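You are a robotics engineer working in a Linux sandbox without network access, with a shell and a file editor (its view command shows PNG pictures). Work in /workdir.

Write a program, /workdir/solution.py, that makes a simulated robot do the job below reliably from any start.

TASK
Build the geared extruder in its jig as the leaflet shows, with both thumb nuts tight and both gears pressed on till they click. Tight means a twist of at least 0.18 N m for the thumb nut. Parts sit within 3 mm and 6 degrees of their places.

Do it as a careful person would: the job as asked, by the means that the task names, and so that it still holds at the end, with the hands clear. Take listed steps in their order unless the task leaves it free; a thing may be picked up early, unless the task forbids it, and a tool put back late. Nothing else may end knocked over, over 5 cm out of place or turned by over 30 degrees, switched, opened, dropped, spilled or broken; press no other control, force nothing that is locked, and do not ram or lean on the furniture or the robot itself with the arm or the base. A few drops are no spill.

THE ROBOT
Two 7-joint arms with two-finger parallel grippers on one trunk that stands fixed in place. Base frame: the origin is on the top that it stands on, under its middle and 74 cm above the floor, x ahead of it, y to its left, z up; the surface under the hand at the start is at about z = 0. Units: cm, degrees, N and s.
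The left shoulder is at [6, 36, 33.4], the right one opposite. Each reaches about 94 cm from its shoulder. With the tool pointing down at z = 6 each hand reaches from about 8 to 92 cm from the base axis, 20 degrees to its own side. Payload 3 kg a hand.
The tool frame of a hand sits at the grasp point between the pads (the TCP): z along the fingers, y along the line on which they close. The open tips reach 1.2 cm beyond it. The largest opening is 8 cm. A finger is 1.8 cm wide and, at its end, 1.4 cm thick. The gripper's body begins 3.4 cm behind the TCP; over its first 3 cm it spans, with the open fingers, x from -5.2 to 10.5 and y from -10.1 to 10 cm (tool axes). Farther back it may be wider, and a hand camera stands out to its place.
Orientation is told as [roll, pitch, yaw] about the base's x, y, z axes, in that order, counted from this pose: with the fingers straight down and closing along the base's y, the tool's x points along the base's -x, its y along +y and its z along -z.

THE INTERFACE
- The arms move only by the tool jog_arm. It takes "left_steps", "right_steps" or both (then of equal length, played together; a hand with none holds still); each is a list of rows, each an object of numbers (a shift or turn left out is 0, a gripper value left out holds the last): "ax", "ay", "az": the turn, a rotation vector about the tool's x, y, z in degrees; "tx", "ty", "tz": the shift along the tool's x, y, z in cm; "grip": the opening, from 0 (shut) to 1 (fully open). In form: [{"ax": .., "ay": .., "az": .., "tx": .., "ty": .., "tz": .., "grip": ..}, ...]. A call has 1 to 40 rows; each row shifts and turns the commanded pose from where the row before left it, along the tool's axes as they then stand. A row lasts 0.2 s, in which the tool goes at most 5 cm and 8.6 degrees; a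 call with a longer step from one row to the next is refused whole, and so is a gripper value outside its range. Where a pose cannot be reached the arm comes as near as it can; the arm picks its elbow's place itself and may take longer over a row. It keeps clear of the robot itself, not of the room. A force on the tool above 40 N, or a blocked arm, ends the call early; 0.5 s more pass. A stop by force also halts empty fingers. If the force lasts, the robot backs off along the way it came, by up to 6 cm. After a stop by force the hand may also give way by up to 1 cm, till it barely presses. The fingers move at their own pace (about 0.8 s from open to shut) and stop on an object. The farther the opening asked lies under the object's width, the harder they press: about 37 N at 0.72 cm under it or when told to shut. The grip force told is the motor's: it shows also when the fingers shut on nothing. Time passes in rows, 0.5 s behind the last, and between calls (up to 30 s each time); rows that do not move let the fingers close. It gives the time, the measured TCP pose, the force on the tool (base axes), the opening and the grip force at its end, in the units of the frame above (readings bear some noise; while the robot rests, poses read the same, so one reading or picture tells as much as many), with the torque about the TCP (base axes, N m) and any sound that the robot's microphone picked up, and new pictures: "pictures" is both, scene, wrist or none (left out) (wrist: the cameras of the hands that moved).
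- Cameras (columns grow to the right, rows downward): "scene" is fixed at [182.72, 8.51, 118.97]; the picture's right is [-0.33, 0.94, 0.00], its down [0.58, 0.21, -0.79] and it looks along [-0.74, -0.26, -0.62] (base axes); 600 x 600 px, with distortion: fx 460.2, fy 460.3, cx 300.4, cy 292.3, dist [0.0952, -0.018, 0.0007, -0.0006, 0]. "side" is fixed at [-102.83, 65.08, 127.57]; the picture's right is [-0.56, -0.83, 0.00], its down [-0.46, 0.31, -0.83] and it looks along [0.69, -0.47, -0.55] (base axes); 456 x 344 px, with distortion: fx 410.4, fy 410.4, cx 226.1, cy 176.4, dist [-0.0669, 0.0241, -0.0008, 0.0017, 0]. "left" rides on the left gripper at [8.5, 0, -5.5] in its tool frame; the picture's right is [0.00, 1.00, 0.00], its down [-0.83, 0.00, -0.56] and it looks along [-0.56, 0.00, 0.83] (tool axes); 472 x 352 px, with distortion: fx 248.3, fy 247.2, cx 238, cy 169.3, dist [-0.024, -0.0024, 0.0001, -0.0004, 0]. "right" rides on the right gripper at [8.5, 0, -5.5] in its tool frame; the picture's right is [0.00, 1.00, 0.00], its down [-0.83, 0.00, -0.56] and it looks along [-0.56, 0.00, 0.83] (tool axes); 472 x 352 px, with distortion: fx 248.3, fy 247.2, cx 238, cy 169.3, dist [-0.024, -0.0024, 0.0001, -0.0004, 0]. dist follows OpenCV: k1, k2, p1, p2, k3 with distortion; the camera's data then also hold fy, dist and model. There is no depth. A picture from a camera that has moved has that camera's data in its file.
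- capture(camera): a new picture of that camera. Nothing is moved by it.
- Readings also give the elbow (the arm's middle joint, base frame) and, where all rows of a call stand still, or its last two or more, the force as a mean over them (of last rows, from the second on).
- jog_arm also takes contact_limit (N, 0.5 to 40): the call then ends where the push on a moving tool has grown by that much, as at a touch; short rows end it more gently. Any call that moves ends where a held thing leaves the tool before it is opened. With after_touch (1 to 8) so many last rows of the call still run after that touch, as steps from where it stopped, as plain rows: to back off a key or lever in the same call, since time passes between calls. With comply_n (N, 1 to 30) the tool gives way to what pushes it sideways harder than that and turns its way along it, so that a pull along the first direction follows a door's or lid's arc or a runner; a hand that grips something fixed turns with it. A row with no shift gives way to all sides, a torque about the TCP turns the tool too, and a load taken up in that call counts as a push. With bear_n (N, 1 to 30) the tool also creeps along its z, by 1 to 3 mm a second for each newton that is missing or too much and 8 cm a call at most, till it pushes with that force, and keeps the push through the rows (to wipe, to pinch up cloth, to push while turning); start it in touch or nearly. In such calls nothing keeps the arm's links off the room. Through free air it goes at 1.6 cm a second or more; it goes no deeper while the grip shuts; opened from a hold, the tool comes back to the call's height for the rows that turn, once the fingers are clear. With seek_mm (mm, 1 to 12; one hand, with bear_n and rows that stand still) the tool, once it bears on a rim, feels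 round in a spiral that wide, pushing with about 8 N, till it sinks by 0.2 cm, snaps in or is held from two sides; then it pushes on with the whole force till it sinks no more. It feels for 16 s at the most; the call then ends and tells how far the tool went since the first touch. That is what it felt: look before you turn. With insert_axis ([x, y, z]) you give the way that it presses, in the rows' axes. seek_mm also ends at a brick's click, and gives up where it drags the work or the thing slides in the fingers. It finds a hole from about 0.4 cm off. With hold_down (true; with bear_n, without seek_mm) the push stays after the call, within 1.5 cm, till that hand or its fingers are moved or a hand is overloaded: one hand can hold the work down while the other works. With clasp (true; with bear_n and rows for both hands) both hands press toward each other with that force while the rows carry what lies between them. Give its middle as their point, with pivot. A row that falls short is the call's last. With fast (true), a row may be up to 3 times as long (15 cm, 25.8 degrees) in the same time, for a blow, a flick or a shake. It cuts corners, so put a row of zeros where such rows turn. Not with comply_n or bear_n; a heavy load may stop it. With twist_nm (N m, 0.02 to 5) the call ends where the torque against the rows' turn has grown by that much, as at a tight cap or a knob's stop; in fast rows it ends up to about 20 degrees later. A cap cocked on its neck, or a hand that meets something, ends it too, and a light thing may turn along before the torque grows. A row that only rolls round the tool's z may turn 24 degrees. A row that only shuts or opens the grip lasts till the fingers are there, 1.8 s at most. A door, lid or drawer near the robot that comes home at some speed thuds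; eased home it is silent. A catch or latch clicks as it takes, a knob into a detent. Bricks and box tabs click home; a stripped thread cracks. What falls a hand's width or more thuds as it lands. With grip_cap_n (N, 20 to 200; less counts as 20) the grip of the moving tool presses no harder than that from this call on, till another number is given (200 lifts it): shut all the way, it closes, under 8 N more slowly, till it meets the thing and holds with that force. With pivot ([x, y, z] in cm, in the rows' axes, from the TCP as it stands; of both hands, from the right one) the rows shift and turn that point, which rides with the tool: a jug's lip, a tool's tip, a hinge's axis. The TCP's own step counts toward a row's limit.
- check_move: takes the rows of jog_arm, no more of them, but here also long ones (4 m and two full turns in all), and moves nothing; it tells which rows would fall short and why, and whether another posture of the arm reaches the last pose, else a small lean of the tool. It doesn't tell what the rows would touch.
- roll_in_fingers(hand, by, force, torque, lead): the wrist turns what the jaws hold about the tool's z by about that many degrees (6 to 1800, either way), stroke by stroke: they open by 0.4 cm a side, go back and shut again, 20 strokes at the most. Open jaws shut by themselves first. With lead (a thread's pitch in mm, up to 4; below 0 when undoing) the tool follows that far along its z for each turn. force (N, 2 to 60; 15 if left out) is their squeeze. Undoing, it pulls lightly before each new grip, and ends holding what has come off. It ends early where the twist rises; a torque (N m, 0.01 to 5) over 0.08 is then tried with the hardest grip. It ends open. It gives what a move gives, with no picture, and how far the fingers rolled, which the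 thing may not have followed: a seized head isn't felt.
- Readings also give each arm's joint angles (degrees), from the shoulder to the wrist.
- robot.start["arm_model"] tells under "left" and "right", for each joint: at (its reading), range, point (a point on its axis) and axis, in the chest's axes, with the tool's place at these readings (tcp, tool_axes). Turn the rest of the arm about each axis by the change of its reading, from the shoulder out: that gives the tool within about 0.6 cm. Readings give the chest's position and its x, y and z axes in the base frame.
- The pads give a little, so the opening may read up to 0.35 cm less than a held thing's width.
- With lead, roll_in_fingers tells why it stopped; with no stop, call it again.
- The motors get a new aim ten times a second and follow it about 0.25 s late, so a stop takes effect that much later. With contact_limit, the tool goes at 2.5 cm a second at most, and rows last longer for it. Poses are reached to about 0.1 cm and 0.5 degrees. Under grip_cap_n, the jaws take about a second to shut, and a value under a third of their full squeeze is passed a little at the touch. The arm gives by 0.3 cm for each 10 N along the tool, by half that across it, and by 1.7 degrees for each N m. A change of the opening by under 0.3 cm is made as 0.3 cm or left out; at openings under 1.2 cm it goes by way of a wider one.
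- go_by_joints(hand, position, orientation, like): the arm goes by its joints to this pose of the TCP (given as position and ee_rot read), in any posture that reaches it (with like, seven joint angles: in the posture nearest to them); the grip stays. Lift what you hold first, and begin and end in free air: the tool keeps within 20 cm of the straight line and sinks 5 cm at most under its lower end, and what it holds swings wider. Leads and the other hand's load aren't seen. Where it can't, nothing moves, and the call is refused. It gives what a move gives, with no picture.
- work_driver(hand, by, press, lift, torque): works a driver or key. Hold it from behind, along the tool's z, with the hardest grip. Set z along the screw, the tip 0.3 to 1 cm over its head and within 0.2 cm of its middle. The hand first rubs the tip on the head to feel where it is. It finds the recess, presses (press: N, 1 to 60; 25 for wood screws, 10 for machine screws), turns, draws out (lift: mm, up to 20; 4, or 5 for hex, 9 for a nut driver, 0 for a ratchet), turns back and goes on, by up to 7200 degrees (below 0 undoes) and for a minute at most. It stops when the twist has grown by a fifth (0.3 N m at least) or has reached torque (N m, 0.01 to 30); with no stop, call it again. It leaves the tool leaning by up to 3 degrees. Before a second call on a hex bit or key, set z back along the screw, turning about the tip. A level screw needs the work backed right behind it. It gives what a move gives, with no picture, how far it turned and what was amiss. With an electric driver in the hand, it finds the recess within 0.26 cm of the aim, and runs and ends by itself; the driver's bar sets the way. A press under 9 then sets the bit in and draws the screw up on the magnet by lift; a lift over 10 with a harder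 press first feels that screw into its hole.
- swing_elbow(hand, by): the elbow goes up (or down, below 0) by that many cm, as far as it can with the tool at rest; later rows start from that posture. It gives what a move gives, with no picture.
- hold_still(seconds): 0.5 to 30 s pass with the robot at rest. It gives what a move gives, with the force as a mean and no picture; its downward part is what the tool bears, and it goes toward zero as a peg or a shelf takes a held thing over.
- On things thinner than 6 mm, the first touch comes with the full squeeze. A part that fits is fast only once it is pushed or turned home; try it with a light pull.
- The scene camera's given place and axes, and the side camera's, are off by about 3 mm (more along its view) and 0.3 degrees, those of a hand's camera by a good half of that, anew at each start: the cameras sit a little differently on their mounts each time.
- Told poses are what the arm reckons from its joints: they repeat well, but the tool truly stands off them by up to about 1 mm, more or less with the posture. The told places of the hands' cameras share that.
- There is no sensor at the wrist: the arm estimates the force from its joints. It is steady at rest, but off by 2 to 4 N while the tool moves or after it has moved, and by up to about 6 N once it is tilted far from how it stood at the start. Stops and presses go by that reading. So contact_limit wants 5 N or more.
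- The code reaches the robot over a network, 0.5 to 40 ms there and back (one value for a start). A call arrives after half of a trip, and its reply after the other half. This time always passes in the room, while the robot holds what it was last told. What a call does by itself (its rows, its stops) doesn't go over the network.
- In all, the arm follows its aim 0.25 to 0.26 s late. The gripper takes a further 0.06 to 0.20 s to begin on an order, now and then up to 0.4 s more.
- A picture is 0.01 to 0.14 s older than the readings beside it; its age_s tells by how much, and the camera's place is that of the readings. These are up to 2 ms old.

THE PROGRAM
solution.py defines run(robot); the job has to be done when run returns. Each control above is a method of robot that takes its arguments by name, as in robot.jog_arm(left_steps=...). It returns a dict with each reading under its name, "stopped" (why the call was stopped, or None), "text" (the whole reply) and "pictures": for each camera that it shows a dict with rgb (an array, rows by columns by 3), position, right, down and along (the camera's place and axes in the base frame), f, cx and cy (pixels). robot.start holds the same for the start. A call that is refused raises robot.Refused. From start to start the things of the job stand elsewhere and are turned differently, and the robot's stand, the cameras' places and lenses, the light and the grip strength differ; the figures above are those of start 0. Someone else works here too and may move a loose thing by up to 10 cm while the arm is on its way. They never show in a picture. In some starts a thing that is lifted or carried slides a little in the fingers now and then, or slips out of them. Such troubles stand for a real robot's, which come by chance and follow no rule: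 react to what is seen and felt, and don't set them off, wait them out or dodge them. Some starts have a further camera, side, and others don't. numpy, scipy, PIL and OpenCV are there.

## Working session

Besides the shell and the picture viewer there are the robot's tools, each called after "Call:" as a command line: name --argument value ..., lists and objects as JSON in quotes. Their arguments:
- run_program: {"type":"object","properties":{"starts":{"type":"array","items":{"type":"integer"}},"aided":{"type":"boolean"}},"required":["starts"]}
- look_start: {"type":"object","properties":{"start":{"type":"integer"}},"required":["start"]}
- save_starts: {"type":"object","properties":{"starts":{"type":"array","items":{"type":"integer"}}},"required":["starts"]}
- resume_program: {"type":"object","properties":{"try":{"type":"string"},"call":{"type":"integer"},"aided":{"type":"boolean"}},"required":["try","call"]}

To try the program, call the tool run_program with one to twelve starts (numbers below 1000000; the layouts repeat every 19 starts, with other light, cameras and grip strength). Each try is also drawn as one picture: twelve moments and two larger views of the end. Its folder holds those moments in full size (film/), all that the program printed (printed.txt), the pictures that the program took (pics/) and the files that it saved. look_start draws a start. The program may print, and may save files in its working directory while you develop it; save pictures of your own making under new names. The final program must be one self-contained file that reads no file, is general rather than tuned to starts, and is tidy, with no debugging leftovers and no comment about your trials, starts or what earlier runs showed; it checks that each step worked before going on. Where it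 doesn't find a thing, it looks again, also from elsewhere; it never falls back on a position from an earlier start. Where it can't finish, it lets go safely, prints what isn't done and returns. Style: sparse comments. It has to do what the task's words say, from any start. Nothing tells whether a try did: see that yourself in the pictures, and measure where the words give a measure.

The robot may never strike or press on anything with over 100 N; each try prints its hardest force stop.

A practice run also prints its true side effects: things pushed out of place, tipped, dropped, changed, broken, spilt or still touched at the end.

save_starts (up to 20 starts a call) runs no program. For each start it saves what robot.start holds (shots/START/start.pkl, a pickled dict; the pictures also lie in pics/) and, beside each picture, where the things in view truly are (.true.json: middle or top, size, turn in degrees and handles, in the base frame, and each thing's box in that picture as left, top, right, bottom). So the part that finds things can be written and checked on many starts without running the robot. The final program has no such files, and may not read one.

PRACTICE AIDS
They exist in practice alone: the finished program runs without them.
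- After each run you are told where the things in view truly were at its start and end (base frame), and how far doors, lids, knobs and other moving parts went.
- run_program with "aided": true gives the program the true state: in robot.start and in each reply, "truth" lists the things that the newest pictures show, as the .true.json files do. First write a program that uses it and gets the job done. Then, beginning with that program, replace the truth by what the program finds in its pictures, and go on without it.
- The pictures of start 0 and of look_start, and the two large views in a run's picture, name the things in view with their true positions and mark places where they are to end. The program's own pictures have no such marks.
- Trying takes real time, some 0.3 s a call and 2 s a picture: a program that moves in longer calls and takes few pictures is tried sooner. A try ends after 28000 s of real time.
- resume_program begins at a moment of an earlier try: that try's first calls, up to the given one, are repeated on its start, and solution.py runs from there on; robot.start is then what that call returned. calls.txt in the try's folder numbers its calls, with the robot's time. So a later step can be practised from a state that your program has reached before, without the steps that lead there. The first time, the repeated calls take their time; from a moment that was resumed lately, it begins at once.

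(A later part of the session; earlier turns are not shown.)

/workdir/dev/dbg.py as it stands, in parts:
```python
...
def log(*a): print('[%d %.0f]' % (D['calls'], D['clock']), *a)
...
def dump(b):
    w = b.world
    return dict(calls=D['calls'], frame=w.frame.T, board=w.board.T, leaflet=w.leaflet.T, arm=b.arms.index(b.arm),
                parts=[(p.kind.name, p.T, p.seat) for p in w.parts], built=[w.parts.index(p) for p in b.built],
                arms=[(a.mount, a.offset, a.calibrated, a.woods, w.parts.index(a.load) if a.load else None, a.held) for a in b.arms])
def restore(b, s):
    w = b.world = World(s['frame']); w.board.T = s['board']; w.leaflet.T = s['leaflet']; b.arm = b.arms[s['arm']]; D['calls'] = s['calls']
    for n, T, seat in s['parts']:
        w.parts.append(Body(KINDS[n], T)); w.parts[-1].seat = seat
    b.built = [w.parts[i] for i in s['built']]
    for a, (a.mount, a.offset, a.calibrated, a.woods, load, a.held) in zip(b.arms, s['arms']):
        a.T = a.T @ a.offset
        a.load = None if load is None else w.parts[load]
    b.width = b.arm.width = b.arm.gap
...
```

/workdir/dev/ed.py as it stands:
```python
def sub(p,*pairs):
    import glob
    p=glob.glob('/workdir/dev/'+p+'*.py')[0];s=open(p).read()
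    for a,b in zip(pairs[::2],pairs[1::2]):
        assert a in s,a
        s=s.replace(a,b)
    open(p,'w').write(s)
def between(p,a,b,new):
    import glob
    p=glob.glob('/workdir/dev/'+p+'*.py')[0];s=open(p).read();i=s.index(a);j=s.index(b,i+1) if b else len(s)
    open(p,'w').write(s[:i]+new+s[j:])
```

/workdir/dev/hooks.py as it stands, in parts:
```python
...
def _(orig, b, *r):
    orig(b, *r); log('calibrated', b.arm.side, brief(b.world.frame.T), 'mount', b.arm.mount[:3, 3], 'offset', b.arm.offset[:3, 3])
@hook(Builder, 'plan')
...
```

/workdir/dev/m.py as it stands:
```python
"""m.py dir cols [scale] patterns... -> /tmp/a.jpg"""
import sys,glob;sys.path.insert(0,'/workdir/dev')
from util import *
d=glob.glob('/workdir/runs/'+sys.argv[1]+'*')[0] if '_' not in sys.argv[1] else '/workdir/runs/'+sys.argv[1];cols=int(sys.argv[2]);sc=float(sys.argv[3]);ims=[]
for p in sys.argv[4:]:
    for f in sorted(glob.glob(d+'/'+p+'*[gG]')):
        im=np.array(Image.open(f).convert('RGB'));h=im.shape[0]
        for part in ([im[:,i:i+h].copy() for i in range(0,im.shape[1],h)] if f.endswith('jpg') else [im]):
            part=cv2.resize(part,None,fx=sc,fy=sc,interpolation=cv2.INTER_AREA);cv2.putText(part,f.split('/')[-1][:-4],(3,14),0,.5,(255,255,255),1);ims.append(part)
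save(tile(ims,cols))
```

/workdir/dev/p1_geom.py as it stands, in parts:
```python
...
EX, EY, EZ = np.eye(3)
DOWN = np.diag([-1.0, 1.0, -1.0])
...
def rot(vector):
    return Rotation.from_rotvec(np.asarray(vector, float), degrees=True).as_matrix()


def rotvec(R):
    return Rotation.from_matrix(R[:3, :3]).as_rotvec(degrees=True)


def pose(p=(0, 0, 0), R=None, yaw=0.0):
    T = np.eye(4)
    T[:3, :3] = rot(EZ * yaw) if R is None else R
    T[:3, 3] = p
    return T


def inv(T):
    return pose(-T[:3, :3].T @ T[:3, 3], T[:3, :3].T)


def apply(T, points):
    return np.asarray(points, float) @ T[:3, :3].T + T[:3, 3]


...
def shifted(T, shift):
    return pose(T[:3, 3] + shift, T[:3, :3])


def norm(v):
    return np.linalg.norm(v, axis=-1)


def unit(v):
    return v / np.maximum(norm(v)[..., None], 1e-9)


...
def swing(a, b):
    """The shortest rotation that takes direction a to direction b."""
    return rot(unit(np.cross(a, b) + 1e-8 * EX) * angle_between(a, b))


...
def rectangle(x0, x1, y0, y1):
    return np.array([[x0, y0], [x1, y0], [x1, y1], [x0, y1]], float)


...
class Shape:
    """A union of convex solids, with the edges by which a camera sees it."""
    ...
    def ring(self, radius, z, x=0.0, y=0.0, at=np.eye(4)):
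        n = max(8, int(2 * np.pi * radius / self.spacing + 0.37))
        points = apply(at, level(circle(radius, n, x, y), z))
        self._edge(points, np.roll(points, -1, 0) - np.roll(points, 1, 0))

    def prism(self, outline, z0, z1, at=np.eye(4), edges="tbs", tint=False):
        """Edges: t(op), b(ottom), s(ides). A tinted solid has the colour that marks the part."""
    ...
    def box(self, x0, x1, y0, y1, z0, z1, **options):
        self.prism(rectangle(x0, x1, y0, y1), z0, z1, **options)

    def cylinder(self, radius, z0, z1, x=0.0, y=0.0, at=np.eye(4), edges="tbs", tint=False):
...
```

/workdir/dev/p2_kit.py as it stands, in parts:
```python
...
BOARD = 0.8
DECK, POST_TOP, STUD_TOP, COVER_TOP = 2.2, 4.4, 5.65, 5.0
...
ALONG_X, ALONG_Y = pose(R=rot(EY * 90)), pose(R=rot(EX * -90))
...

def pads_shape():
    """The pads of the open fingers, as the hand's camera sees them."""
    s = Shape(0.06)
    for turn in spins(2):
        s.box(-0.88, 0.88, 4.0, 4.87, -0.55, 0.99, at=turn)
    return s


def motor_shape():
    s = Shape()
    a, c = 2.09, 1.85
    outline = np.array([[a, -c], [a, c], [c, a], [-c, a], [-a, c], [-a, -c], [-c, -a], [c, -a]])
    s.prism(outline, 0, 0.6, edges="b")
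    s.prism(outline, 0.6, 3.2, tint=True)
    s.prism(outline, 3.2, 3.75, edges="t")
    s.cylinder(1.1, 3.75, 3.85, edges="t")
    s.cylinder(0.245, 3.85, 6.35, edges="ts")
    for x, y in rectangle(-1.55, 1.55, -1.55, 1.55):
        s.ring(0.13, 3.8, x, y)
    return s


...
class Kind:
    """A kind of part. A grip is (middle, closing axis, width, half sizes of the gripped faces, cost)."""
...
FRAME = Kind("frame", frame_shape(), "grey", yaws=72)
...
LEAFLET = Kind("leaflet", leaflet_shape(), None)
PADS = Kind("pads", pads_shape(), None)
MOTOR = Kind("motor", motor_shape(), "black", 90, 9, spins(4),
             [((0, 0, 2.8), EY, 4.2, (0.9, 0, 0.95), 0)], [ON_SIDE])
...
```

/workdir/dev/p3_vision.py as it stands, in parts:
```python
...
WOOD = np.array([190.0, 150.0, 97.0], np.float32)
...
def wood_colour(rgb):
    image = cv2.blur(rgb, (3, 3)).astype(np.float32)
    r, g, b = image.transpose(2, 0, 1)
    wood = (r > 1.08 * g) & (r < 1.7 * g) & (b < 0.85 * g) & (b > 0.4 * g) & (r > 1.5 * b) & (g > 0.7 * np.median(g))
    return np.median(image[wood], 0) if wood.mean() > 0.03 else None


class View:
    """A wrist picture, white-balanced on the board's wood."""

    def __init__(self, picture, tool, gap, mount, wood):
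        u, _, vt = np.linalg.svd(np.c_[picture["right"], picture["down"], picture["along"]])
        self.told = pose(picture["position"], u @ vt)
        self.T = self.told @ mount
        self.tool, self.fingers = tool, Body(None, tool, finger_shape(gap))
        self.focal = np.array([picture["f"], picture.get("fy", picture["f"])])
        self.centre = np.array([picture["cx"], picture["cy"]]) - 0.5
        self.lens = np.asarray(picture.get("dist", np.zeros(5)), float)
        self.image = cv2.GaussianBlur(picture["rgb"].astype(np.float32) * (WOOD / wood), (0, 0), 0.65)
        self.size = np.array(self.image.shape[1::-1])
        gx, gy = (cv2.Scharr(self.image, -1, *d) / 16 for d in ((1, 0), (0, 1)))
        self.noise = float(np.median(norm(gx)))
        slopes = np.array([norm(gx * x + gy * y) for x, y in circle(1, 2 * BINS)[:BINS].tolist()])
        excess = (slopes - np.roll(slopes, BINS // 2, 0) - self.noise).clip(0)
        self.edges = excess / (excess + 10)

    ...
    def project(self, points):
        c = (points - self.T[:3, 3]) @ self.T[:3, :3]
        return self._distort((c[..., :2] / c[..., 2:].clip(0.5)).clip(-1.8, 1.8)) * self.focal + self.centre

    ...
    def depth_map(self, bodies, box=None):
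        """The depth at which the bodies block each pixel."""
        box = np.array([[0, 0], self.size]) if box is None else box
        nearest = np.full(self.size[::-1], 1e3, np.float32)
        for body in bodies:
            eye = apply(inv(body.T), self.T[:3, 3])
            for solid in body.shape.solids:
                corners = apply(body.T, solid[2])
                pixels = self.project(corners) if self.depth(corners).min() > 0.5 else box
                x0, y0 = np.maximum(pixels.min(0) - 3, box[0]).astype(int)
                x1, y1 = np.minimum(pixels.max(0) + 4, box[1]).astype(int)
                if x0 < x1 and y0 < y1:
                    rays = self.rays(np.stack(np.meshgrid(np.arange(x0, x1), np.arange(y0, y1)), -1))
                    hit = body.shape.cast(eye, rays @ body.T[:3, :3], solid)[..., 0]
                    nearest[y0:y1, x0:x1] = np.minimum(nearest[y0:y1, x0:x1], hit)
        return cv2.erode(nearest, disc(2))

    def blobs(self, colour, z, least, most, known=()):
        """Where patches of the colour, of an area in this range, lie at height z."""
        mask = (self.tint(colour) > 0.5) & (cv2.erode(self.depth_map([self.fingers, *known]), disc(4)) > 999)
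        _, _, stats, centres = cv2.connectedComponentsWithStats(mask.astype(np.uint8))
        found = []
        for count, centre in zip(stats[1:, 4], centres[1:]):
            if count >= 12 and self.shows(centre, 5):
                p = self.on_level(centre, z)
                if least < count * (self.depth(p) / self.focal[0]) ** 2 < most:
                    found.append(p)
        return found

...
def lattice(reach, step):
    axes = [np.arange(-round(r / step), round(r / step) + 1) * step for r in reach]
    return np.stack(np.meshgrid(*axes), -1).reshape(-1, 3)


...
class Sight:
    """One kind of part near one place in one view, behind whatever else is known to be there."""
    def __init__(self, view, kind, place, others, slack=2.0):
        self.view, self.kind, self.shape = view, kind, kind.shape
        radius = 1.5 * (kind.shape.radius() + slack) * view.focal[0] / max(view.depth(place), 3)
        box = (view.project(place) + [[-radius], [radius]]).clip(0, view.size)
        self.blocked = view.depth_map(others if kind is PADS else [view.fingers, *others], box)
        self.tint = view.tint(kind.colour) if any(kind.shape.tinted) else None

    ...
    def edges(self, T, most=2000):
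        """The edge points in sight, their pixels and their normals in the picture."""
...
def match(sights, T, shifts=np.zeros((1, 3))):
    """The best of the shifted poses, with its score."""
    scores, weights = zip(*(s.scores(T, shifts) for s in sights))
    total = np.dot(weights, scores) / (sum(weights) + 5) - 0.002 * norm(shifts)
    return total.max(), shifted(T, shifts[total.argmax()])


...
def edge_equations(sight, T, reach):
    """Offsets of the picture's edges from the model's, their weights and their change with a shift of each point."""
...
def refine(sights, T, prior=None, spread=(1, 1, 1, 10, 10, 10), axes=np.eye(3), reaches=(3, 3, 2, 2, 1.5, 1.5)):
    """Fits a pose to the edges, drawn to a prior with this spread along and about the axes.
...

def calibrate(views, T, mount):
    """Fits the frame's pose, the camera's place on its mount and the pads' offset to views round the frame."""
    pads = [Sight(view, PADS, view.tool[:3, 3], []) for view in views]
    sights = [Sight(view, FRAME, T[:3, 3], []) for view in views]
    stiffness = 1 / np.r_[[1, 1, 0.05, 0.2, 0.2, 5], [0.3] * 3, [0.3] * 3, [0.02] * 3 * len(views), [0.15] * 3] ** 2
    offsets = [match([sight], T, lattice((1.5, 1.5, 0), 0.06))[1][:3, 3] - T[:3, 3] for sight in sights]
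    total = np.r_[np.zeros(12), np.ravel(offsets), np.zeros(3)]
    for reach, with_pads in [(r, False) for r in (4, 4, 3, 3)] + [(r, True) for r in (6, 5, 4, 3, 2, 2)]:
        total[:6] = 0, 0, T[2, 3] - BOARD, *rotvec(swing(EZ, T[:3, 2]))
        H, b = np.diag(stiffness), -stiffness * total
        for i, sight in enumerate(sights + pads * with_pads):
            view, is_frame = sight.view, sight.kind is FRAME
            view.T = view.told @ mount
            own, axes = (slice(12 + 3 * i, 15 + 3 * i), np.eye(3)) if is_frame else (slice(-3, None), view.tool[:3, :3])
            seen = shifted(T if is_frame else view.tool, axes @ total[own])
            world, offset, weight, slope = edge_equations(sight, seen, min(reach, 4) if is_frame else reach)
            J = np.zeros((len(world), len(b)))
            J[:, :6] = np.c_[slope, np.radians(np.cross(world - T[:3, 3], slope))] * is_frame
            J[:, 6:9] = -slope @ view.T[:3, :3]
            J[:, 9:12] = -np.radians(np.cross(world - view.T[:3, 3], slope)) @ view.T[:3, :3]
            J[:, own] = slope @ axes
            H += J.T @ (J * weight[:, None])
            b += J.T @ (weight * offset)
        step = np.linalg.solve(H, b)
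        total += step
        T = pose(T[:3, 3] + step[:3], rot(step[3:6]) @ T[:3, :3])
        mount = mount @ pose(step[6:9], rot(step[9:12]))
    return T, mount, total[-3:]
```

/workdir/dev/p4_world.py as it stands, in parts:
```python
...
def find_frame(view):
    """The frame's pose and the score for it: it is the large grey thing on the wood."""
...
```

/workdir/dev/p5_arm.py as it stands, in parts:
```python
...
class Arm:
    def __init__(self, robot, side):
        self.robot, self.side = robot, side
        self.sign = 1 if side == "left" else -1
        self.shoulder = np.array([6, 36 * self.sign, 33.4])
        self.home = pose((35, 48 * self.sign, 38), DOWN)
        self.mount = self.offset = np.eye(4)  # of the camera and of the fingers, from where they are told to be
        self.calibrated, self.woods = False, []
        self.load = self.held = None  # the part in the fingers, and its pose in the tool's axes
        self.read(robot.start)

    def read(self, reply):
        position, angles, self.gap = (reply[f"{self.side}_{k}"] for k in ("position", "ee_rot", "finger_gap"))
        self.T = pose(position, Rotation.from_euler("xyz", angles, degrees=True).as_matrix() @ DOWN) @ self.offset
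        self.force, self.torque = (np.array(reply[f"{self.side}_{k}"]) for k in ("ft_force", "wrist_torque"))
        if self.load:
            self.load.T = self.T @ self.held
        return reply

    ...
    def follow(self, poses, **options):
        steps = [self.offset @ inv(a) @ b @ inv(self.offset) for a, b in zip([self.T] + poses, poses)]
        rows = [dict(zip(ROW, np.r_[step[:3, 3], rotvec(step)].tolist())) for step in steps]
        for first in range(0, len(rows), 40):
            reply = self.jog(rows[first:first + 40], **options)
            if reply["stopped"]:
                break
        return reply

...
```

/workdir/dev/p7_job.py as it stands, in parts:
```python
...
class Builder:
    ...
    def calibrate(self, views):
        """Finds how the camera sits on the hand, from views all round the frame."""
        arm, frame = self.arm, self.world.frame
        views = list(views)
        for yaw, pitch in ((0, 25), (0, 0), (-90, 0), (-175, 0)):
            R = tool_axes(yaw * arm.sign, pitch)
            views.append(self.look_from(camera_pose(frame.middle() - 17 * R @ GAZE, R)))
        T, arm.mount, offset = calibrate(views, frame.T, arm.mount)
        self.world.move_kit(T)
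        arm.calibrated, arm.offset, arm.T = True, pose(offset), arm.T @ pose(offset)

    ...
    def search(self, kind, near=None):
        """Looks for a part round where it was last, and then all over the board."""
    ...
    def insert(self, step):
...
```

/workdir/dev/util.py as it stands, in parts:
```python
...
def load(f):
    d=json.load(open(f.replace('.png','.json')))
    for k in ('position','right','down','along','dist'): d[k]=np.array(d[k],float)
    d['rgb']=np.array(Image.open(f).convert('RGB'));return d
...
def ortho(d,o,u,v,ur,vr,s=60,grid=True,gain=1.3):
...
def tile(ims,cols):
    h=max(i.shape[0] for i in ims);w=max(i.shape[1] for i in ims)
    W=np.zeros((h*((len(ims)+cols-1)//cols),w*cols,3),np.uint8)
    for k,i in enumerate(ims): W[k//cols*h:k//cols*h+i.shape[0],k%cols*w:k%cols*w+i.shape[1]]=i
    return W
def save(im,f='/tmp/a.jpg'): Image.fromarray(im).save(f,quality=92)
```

```bash
cd /workdir
f(){ grep -E "$2" runs/009_start$1/printed.txt | sed -E "s/jog_ \{'contact_limit': 6.0\} //; s/jog_ \{'bear_n': 8, 'seek_mm': 3\}/SEEK/; s/STOP:stopped in row 3 \((left|right) hand\): (.{14})[^{]*/\2 /; s/\{'the (left|right) tool went since the first touch': //; s/ F \[.*//; s/ +/ /g" | cut -c1-170; }; f 0 "calib|SEEK|TOUCH|inserted|STEP|load" | head -42; echo; f 2 "calib|SEEK|TOUCH|inserted|load|examine motor|settle \[" | head -13
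```

```text
[13 25] calibrated left [47.73 5.86 0.74] yaw 0.6 tilt 0.1 mount [ 0.04 -0.14 -0.09] offset [ 0.08 -0.03 -0.01]
[21 41] === STEP 0 motor real 68
[34 86] load gap 4.22 score 0.48 change [-0.01 -0.01 -0. ] [-0. 0.02 0.03] | true [72.5, 12.9, 6.9] yaw -128.0 tilt 0 err [0.11 0.01 0.15]
[36 95] load gap 4.22 score 0.41 change [ 0.03 -0.01 0. ] [-0.01 -0.01 0.06] | true [50.8, 6.0, 7.5] yaw -90.0 tilt 5 err [ 0.1 -0.01 0.09]
[39 105] TOUCH p [50.93, 5.99, 6.41]
[42 140] inserted 0.2133560434334134 at [0.3 0.1 0.22] yaw -0.6 tilt 3.1
[49 152] === STEP 1 bearing real 300
[64 182] load gap 2.23 score 0.76 change [-0.01 -0.08 -0. ] [ 0. -0.03 0. ] | true [70.1, -3.0, 5.0] yaw -180.0 tilt 0 err [ 0.04 -0.04 0.02]
[66 189] load gap 2.23 score 0.77 change [0.16 0.03 0.01] [ 0.01 -0.69 0. ] | true [46.2, 5.8, 5.2] yaw -113.0 tilt 0 err [-0.02 -0.08 0.03]
[71 199] TOUCH p [46.62, 6.07, 4.82]
[71 199] inserted 0.287291309227828 at [0.03 0.09 0.29] yaw 0.0 tilt 0.1
[78 209] === STEP 2 drive shaft real 374
[92 239] load gap 0.78 score 0.69 change [-0.01 -0.01 -0. ] [-0. 0.02 0. ] | true [64.1, -3.0, 6.3] yaw 179.0 tilt 0 err [ 0.05 -0.15 -0.08]
[94 245] load gap 0.78 score 0.65 change [ 0.17 -0.06 0. ] [ 0.02 6.51 -0.01] | true [46.2, 6.0, 7.8] yaw -96.0 tilt 0 err [ 0.1 -0.08 -0.08]
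[99 254] TOUCH p [46.52, 5.99, 7.83]
[100 264] inserted 0.07199973226848932 at [-0.02 0.24 0.07] yaw -0.1 tilt 1.0
[107 275] === STEP 3 idler arm real 475
[117 304] calibrated right [47.66 6.02 0.77] yaw -0.1 tilt 0.0 mount [ 0.07 0.12 -0.02] offset [-0.04 -0.01 -0.01]
[134 335] load gap 1.02 score 0.69 change [-0.1 0.07 -0. ] [-0.01 -0. 0.02] | true [72.9, -14.5, 4.5] yaw 103.0 tilt 1 err [ 0.01 -0.05 -0.12]
[137 343] TOUCH p [61.36, -0.39, 3.01]
[156 376] load gap 1.30 score 0.65 change [-0.05 -0.08 -0. ] [0. 0.03 0.02] | true [58.8, -2.2, 4.8] yaw 120.0 tilt 0 err [ 0.13 0.05 -0.14]
[158 385] load gap 1.30 score 0.64 change [-0.08 0.09 -0.06] [ 0. -3.38 -0.07] | true [43.9, 6.7, 6.8] yaw 180.0 tilt 1 err [ 0.06 0.23 -0.06]
[163 391] TOUCH p [43.96, 3.3, 5.81]
[164 397] inserted -0.22579176973086135 at [ 0.04 0.31 -0.21] yaw -0.1 tilt 1.4
[171 409] === STEP 4 bearing real 654
[187 442] load gap 2.20 score 0.73 change [0.03 0.01 0. ] [-0. -0.01 -0. ] | true [75.7, -3.0, 5.0] yaw 180.0 tilt 0 err [-0.04 -0.1 -0.02]
[189 450] load gap 2.20 score 0.60 change [ 0.25 -0.05 -0.31] [ 0. 0.83 -0. ] | true [44.5, 6.0, 6.5] yaw 107.0 tilt 0 err [-0.45 -0.02 0.32]
[190 455] TOUCH p [44.65, 6.11, 6.5]
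[191 457] TOUCH p [44.57, 6.09, 6.34]
[194 502] inserted 0.7943496236886265 at [-0.43 -0.1 0.79] yaw 2.0 tilt 1.0
[201 514] === STEP 5 filament guide real 924
[219 553] load gap 1.30 score 0.47 change [ 0.28 -0.04 -0.21] [ -0. -26.94 -0.01] | true [38.5, -1.9, 4.8] yaw -111.0 tilt 0 err [-0.22 0.08 0.16]
[221 559] load gap 1.30 score 0.46 change [-0.67 -0.01 0.07] [ -0. -16.27 -0. ] | true [45.9, 8.6, 5.8] yaw -180.0 tilt 26 err [-0.01 -0.35 -0.1 ]
[222 562] TOUCH p [46.15, 7.41, 5.96]
[223 563] TOUCH p [46.07, 7.46, 5.87]
[226 589] inserted -0.958051391143746 at [ 1.54 3.88 -1.04] yaw -1.0 tilt 9.7
[233 601] === STEP 6 spring real 1085
[249 642] load gap 1.05 score 0.60 change [-0.05 -0.04 -0.16] [-0. 0.22 -0.04] | true [77.3, 6.8, 3.6] yaw -102.0 tilt 30 err [-0.03 -0.25 -0.12]
[252 651] TOUCH p [58.89, -1.81, 2.61]
[270 682] load gap 2.11 score 0.43 change [-0.03 0. -0.17] [-0. -5. 0.] | true [58.5, -2.0, 4.3] yaw -89.0 tilt 54 err [-0.01 0.02 0.08]
[272 692] load gap 2.11 score 0.34 change [0.02 0. 0. ] [-0. -0. 0.] | true [42.1, 7.8, 6.1] yaw -180.0 tilt 49 err [0.09 0.07 0.01]
[273 694] TOUCH p [42.2, 7.94, 6.25]

[13 25] calibrated left [47.75 6.07 0.75] yaw -0.1 tilt 0.1 mount [-0.1 0.12 0.11] offset [ 0.03 0.06 -0.01]
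[25 64] examine motor 0.52 [ 60.65 -10.46 1.09] yaw 25.2 tilt 0.0 | true [60.6, -10.5, 4.0] yaw -153.0 tilt 0 err [0.05 0.04 0.27]
[34 81] settle [-4, 4, -5, 4] [8, -4, 3, 5] [2, 6, 4, 3] [2, 3, 2, 2]
[37 86] load gap 4.17 score 0.66 change [-0.02 -0. -0.12] [-0. -9.33 0.03] | true [60.6, -10.5, 7.0] yaw -156.0 tilt 0 err [0.07 0.02 0.31]
[39 95] load gap 4.17 score 0.52 change [-0.07 -0.01 -0. ] [-0.01 0.07 0.05] | true [50.9, 6.0, 7.3] yaw -90.0 tilt 9 err [0.06 0.03 0.34]
[43 101] settle [1, -5, 1, 4] [-4, -1, -5, 4] [4, 8, 0, 4] [-2, -4, 2, 1]
[44 102] TOUCH p [50.9, 5.93, 6.35]
[47 153] inserted 1.4091406176119836 at [0.43 0.15 1.41] yaw -0.1 tilt 0.1
[54 166] examine motor 0.51 [50.51 6.06 2.42] yaw -0.4 tilt 17.4 | true [51.3, 6.2, 5.5] yaw -90.0 tilt 20 err [ 0.16 -0.06 -0.05]
[67 192] settle [6, 3, 8, 2] [-4, -2, -9, 6] [-4, 0, 5, 1] [4, 2, 2, 4]
[70 196] load gap 2.24 score 0.72 change [-0.03 -0. -0. ] [ 0. 0. -0.] | true [70.2, -2.9, 4.9] yaw -180.0 tilt 0 err [0.06 0.03 0.09]
[72 204] load gap 2.24 score 0.76 change [-0.11 -0.02 -0. ] [-0. -0.01 -0. ] | true [46.5, 6.2, 5.2] yaw -115.0 tilt 0 err [ 0.05 0.01 -0.01]
[76 211] settle [-3, -4, 4, 2] [-4, -2, 1, 4] [5, 4, 0, 2] [-5, 0, -2, 2]
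```

```bash
cd /workdir; cat > /tmp/t.py <<'E'
exec(open('/workdir/dev/tv.py').read().split("if __name__")[0])
np.set_printoptions(precision=2,suppress=True,linewidth=200)
for s in (7,8):
    L=pickle.load(open(f'runs/005_start{s}/log.pkl','rb'));C0=None
    for _,p,P,R,_ in L:
        v=View(p,pose(P,R),8,np.eye(4),WOOD);C=inv(v.tool)@v.told;C0=C if C0 is None else C0
        print(s,C[:3,3],rotvec(C@inv(C0)),end=' | ')
    print(p['position'],p['right'])
E
python3 /tmp/t.py; python3 dev/m.py 009_start2 4 0.75 d025 d037 d039_ld
```

```text
7 [ 8.42  0.15 -5.43] [0. 0. 0.] | 7 [ 8.45  0.11 -5.41] [ 0.    0.02 -0.06] | 7 [ 8.42  0.1  -5.42] [-0.01 -0.04 -0.08] | 7 [ 8.42  0.1  -5.45] [ 0.06 -0.   -0.08] | 7 [ 8.44  0.12 -5.43] [ 0.06 -0.   -0.07] | 7 [ 8.42  0.12 -5.44] [ 0.03 -0.04 -0.1 ] | 7 [ 8.45  0.13 -5.44] [ 0.04 -0.06 -0.02] | 7 [ 8.61  0.04 -5.4 ] [ 0.06  0.15 -0.06] | 7 [ 8.54 -0.14 -5.43] [ 0.21  0.08 -0.06] | [56.58  6.29 16.97] [ 0.01 -1.   -0.  ]
8 [ 8.62  0.02 -5.38] [0. 0. 0.] | 8 [ 8.61  0.02 -5.4 ] [ 0.08  0.04 -0.06] | 8 [ 8.57  0.03 -5.41] [0.06 0.05 0.01] | 8 [ 8.59  0.01 -5.35] [ 0.05 -0.02 -0.  ] | 8 [ 8.59  0.02 -5.38] [ 0.06  0.02 -0.06] | 8 [ 8.6   0.03 -5.37] [ 0.02  0.   -0.  ] | 8 [ 8.63 -0.   -5.41] [ 0.06  0.07 -0.05] | 8 [ 8.55 -0.12 -5.45] [ 0.16  0.03 -0.03] | 8 [ 8.4  -0.06 -5.42] [ 0.16 -0.07 -0.  ] | [56.44  6.22 17.01] [ 0.02 -1.    0.  ]
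```

View /tmp/a.jpg

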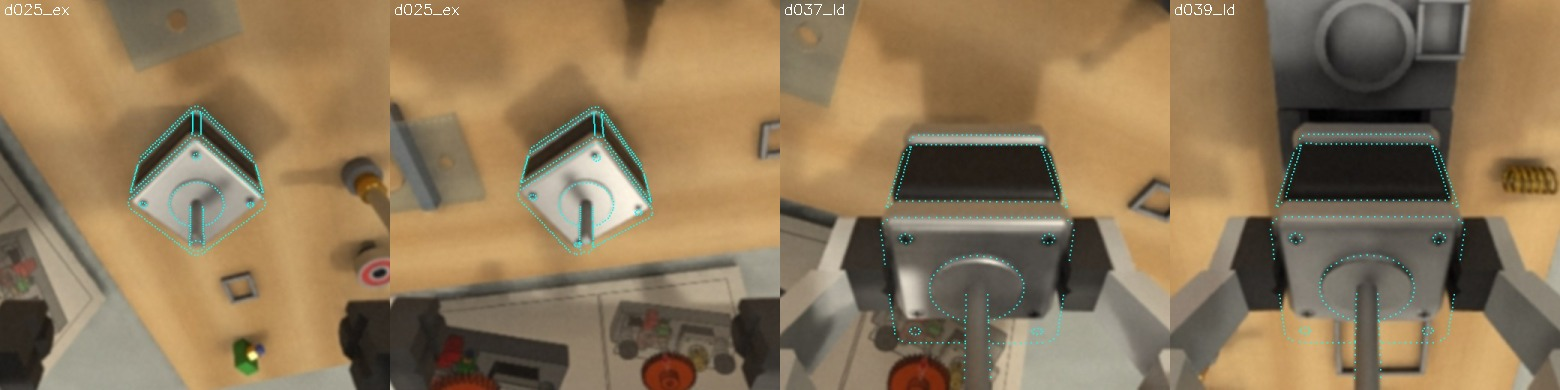

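```bash
cd /workdir; python3 - <<'E'
exec(open('dev/ed.py').read())
sub('p3','''        u, _, vt = np.linalg.svd(np.c_[picture["right"], picture["down"], picture["along"]])
        self.told = pose(picture["position"], u @ vt)
        self.T = self.told @ mount
''','''        self.T = tool @ mount
''','''class View:''','''def camera_of(picture):
    u, _, vt = np.linalg.svd(np.c_[picture["right"], picture["down"], picture["along"]])
    return pose(picture["position"], u @ vt)


class View:''',"view.T = view.told @ mount","view.T = view.tool @ mount","[0.15] * 3]","[PADSD] * 3]","    return T, mount, total[-3:]","    global TOT; TOT=total\n    return T, mount")
sub('p5',"""        self.mount = self.offset = np.eye(4)  # of the camera and of the fingers, from where they are told to be
""","","@ DOWN) @ self.offset","@ DOWN)","self.offset @ inv(a) @ b @ inv(self.offset)","inv(a) @ b","""        self.read(robot.start)
""","""        self.read(robot.start)
        self.mount = inv(self.T) @ camera_of(robot.start["pictures"][side])
""")
sub('p7',"T, arm.mount, offset =","T, arm.mount =","arm.calibrated, arm.offset, arm.T = True, pose(offset), arm.T @ pose(offset)","arm.calibrated = True")
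sub('dbg',"a.offset, ","","        a.T = a.T @ a.offset\n","")
sub('hooks',", 'offset', b.arm.offset[:3, 3]","")
E
cat > /tmp/tc.py <<'E'
exec(open('/workdir/dev/tv.py').read().split("if __name__")[0])
np.set_printoptions(precision=2,suppress=True,linewidth=200)
for s in (3,4,5,7,8,9,11,13,15,16):
    L=pickle.load(open(f'runs/005_start{s}/log.pkl','rb'));m0=inv(pose(*L[0][2:4]))@camera_of(L[0][1])
    for PADSD in (1,0.002):
        wood=wood_colour(L[0][1]['rgb']);V=[View(p,pose(P,R),8,m0,wood) for _,p,P,R,_ in L]
        if PADSD==1: sc,T=find_frame(V[0])
        T2,m=calibrate(V[5:]+V[:1],T,m0)
        print(s,T2[:3,3],rotvec(T2),*(['pad',TOT[-3:]] if PADSD==1 else []),'drift %.3f'%norm(TOT[12:-3].reshape(-1,3)).mean(),np.array([match([Sight(v,FRAME,T2[:3,3],[])],T2)[0] for v in V[5:]+V[:1]]).mean().round(3),end=' | ')
    print()
E
python3 /tmp/tc.py
```

```text
3 [47.72  6.01  0.8 ] [ 0.04  0.06 -0.04] pad [ 0.03  0.02 -0.02] drift 0.012 0.633 | 3 [47.71  6.01  0.78] [ 0.06  0.07 -0.02] drift 0.015 0.628 | 
4 [47.71  6.04  0.77] [ 0.09  0.06 -0.1 ] pad [ 0.02  0.   -0.05] drift 0.009 0.661 | 4 [47.7   6.04  0.73] [ 0.1   0.07 -0.11] drift 0.008 0.662 | 
5 [47.68  5.99  0.77] [ 0.08  0.05 -0.09] pad [ 0.04 -0.   -0.03] drift 0.012 0.626 | 5 [47.68  5.98  0.74] [ 0.09  0.07 -0.11] drift 0.015 0.622 | 
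7 [47.7   5.98  0.77] [ 0.08  0.06 -0.03] pad [ 0.02 -0.01 -0.02] drift 0.015 0.638 | 7 [47.7   5.98  0.75] [ 0.08  0.06 -0.05] drift 0.016 0.634 | 
8 [47.71  6.02  0.77] [0.07 0.03 0.07] pad [ 0.05  0.   -0.01] drift 0.012 0.614 | 8 [47.71  6.01  0.76] [0.09 0.05 0.03] drift 0.016 0.608 | 
9 [47.72  5.99  0.79] [ 0.05  0.06 -0.13] pad [ 0.06 -0.   -0.03] drift 0.011 0.57 | 9 [47.72  5.98  0.77] [ 0.07  0.07 -0.17] drift 0.018 0.56 | 
11 [47.73  6.01  0.76] [0.08 0.06 0.03] pad [0.08 0.   0.  ] drift 0.013 0.561 | 11 [47.73  6.    0.75] [ 0.12  0.08 -0.02] drift 0.024 0.556 | 
13 [42.73  6.01  0.78] [ 0.05  0.01 -0.05] pad [ 0.02  0.   -0.02] drift 0.012 0.63 | 13 [42.73  6.    0.76] [ 0.06 -0.01 -0.07] drift 0.012 0.628 | 
15 [47.7   6.05  0.77] [ 0.1   0.08 -0.14] pad [ 0.02  0.01 -0.04] drift 0.014 0.652 | 15 [47.69  6.05  0.74] [ 0.11  0.09 -0.13] drift 0.015 0.654 | 
16 [47.67  5.91  0.79] [ 0.02  0.07 -0.11] pad [ 0.04  0.02 -0.01] drift 0.008 0.625 | 16 [47.66  5.9   0.78] [ 0.05  0.09 -0.1 ] drift 0.016 0.617 | 
```

```bash
cd /workdir; python3 - <<'E'
exec(open('dev/ed.py').read())
between('p2','def pads_shape','def motor_shape','')
sub('p2','PADS = Kind("pads", pads_shape(), None)\n','')
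sub('p3',"view.depth_map(others if kind is PADS else [view.fingers, *others], box)","view.depth_map(others, box)","for body in bodies:","for body in [self.fingers, *bodies]:","at which the bodies block","at which the fingers or the bodies block","self.depth_map([self.fingers, *known])","self.depth_map(known)")
between('p3','def calibrate',None,'''def calibrate(views, T, mount):
    """Fits the camera's place on the hand together with the frame's pose, from views all round it."""
    sights = [Sight(view, FRAME, T[:3, 3], []) for view in views]
    stiffness = 1 / np.r_[[1, 1, 0.01, 0.01, 0.01, 5], [0.3] * 3, [0.3] * 3, [0.02] * 3 * len(views)] ** 2
    offsets = [match([sight], T, lattice((1.5, 1.5, 0), 0.06))[1][:3, 3] - T[:3, 3] for sight in sights]
    total = np.r_[np.zeros(12), np.ravel(offsets)]
    for reach in (4, 4, 3, 3, 2, 2, 1.5, 1.5):
        total[:6] = 0, 0, T[2, 3] - BOARD, *rotvec(swing(EZ, T[:3, 2]))
        H, b = np.diag(stiffness), -stiffness * total
        for i, sight in enumerate(sights):
            camera = sight.view.T = sight.view.tool @ mount
            own = slice(12 + 3 * i, 15 + 3 * i)
            world, offset, weight, slope = edge_equations(sight, shifted(T, total[own]), reach)
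            J = np.zeros((len(world), len(b)))
            J[:, :6] = np.c_[slope, np.radians(np.cross(world - T[:3, 3], slope))]
            J[:, 6:9] = -slope @ camera[:3, :3]
            J[:, 9:12] = -np.radians(np.cross(world - camera[:3, 3], slope)) @ camera[:3, :3]
            J[:, own] = slope
            H += J.T @ (J * weight[:, None])
            b += J.T @ (weight * offset)
        step = np.linalg.solve(H, b)
        total += step
        T = pose(T[:3, 3] + step[:3], rot(step[3:6]) @ T[:3, :3])
        mount = mount @ pose(step[6:9], rot(step[9:12]))
    return T, mount


''')
import sys;sys.path.insert(0,'dev')
from util import *
d=load('runs/008_start0/pics/044_left.png');a=np.radians(52);c=np.array([72.36,12.76,3.8])
u=np.array([np.cos(a),np.sin(a),0]);n=np.array([-np.sin(a),np.cos(a),0]);n*=np.sign(n@(d['position']-c))
ims=[ortho(d,c+2.1*n,u,[0,0,1],(-3,3),(-1,5),70,gain=1.8),ortho(d,c+[0,0,3.8],u,n,(-3,3),(-3,3),70)]
d=load('runs/008_start0/pics/034_left.png');c=np.array([72.56,12.86,.8])
ims+=[ortho(d,c+2.1*n,u,[0,0,1],(-3,3),(-1,5),70,gain=1.8)]
save(tile(ims,3))
E
```

```text
(no output)
```

View /tmp/a.jpg

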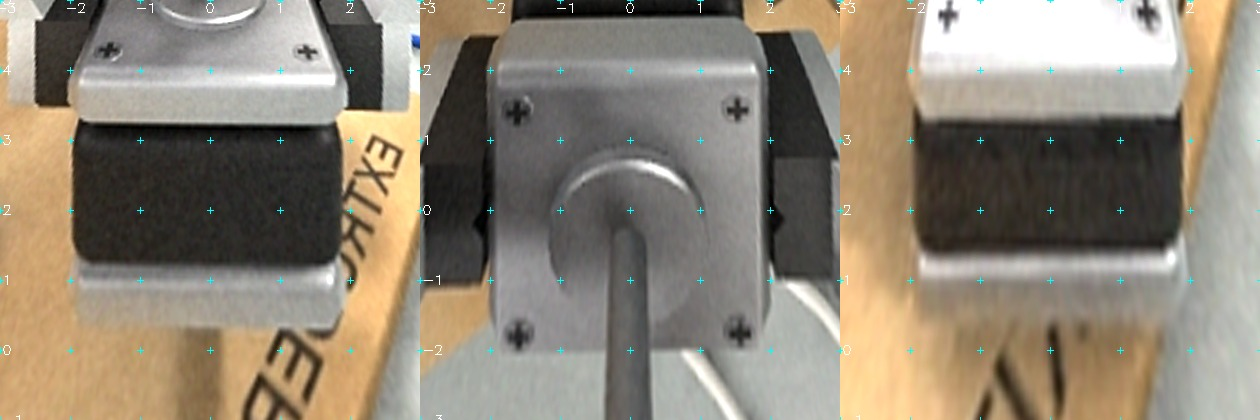

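```bash
cd /workdir; python3 dev/m.py 009_start0 4 0.72 d189_ld d219 d249 d270 d094_ld d158_ld d301_ld d20[5-9]_tr
```

```text
(no output)
```

View /tmp/a.jpg

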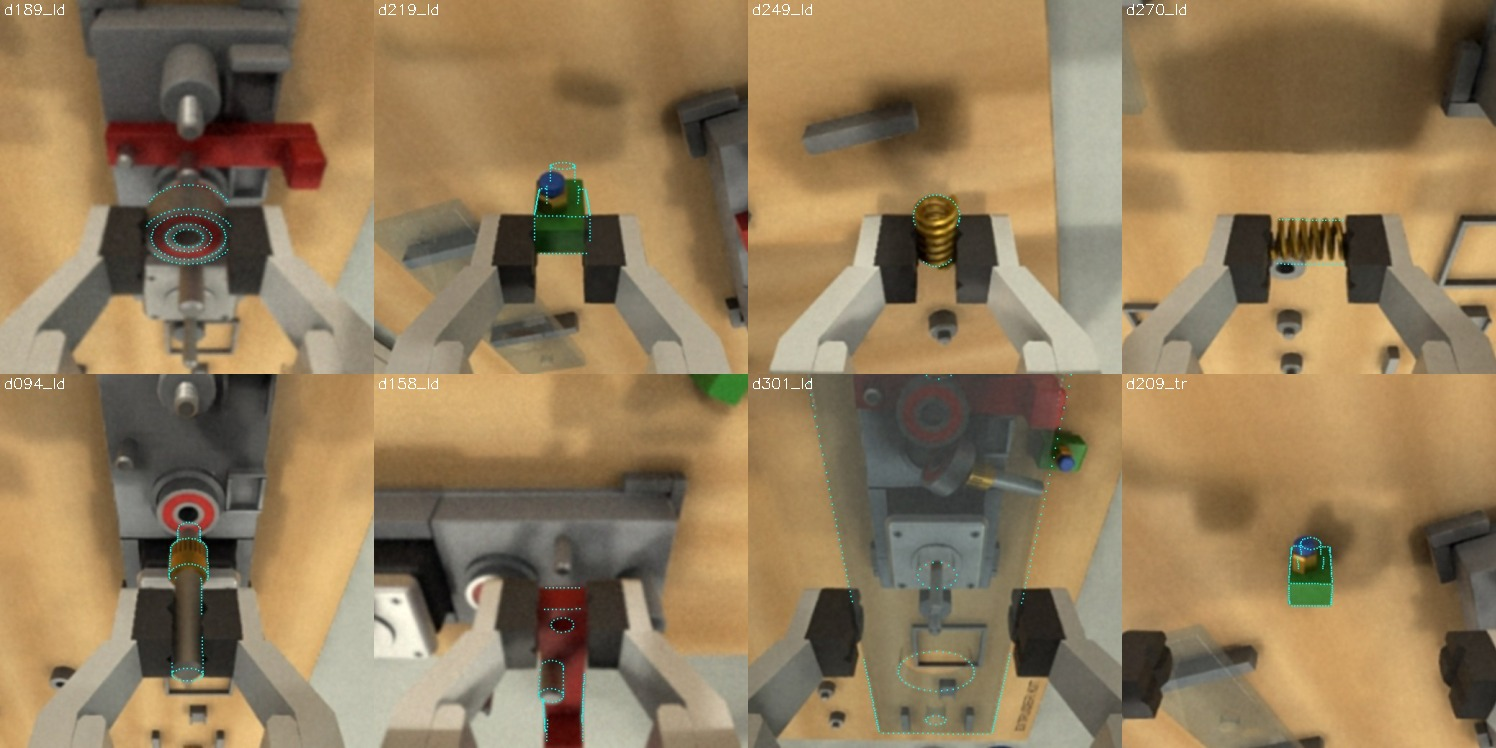

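```bash
cd /workdir; cat > /tmp/fs.py <<'E'
exec(open('/workdir/dev/tv.py').read().split("if __name__")[0])
import glob,re
from util import load
np.set_printoptions(precision=2,suppress=True,linewidth=200)
al=unit(np.array([-8.5,0,12.5]));C=pose([8.5,0,-5.5],np.c_[EY,np.cross(al,EY),al])
def sets(name):
    out=[]
    for s in (0,1,2):
        d=f'runs/009_start{s}';pics=sorted(glob.glob(d+'/pics/*.png'))[4:];st=pickle.load(open(sorted(glob.glob(d+'/state*'))[-1],'rb'));i=5;cur=None
        def view(k):
            a=st['arms']['right' in pics[k]];p=load(pics[k]);return View(p,camera_of(p)@inv(C),gap,C@a[0],np.median(a[3],0))
        for l in open(d+'/printed.txt'):
            w=l.split()[2:];gap=8
            if not w: continue
            tr=re.search(r'true \[(.*?)\] yaw (\S+) tilt (\S+)',l)
            if w[0]=='calibrated': i+=4
            if w[0]=='===': cur=l
            n={'examine':2,'load':1}.get(w[0],0) or (w[0]=='track' and w[1]!='frame')
            if n and name in cur and tr and tr[3]=='0' and float(tr[1].split(',')[2])<(7.1 if name=='motor' else 5):
                if w[0]=='load': gap=float(w[2])
                out.append(([view(k) for k in range(i,i+n)],np.array(eval(tr[1])),float(tr[2])+180))
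            i+=n
    return out
def motor(a,c,b,z0,z1,z2,z3,zb,zs,top):
    s = Shape()
    def o(a): return np.array([[a, c-a], [a, a-c], [a-c, a], [c-a, a], [-a, a-c], [-a, c-a], [c-a, -a], [a-c, -a]])
    s.prism(o(a), z0, z1, edges="b");s.prism(o(b), z1, z2, tint=True);s.prism(o(a), z2, z3, edges="t")
    s.cylinder(1.08, z3, zb, edges="t");s.cylinder(0.245, zb, top, edges="ts")
    for x, y in rectangle(-1.55, 1.55, -1.55, 1.55): s.ring(0.13, zs, x, y)
    return Kind('motor',s,'black')
def guide(hx,hy,h,x,z,r1,y1,r2,y2):
    s = Shape(0.1);s.box(-hx,hx,-hy,hy,0,h,tint=True);f=shifted(ALONG_Y,[x,0,z])
    s.cylinder(r1,hy,y1,at=f,edges="s");s.cylinder(r2,y1,y2,at=f,edges="ts");return Kind('guide',s,'green')
ims=[]
for name,f,par,mid in (('motor',motor,[2.0,.2,1.99,.08,.95,3.05,3.76,3.98,3.83,6.35],[0,0,3.2]),('guide',guide,[.7,.5,2,-.3,1.3,.4,1.1,.32,1.6],[0,.55,1])):
    S=sets(name)[:8];par=np.array(par,float);k=f(*par);P=[];SG=[]
    for V,c,yaw in S:
        T=pose(c,yaw=yaw)@pose(-np.array(mid));sg=[Sight(v,k,c,[]) for v in V];P.append(match(sg,T,lattice((.3,.3,0),.04))[1]);SG.append(sg)
    def ev(par,fit):
        k=f(*par);sc=[]
        for i,sg in enumerate(SG):
            for x in sg: x.shape=k.shape
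            if fit: P[i]=refine(sg,P[i],spread=(1,1,.01,.01,.01,2),reaches=(3,2,2))
            sc.append(match(sg,P[i])[0])
        return np.array(sc)
    print(name,ev(par,1))
    for st in (.06,.04,.04,.02,.02):
        best=ev(par,1).mean()
        for i in range(len(par)):
            for d in (st,-st):
                q=par.copy();q[i]+=d;e=ev(q,0).mean()
                if e>best+.001: best,par=e,q
    print(par,ev(par,1),np.array([P[i][2,3]+mid[2]-S[i][1][2] for i in range(len(S))]))
    for sg,T in list(zip(SG,P))[:4]:
        v=sg[0].view;im=cv2.resize(v.image.clip(0,255).astype(np.uint8),None,fx=2,fy=2,interpolation=cv2.INTER_CUBIC)
        for p in sg[0].edges(T)[1]:
            x,y=np.rint((p+.5)*2-.5).astype(int);im[y,x]=(0,255,255)
        r=85 if name=='motor' else 45;c=(v.project(apply(T,mid)-EZ*(name=='motor')*.5).clip(r,v.size-r)*2).astype(int);ims.append(cv2.resize(im[c[1]-2*r:c[1]+2*r,c[0]-2*r:c[0]+2*r],(340,340)))
save(tile(ims,4))
E
python3 /tmp/fs.py
```

```text
motor [0.62 0.61 0.46 0.66 0.58 0.39 0.63 0.71]
[1.96 0.06 1.99 0.02 0.95 3.05 3.74 4.06 3.89 6.35] [0.61 0.68 0.48 0.68 0.7  0.4  0.61 0.74] [-0.02  0.06 -0.02 -0.02  0.06 -0.01 -0.03 -0.  ]
guide [0.74 0.67 0.79 0.58 0.73 0.59 0.72 0.74]
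[ 0.7   0.5   2.02 -0.24  1.22  0.44  1.16  0.32  1.5 ] [0.73 0.69 0.78 0.59 0.73 0.63 0.76 0.76] [-0.01 -0.   -0.   -0.   -0.    0.    0.    0.01]
```

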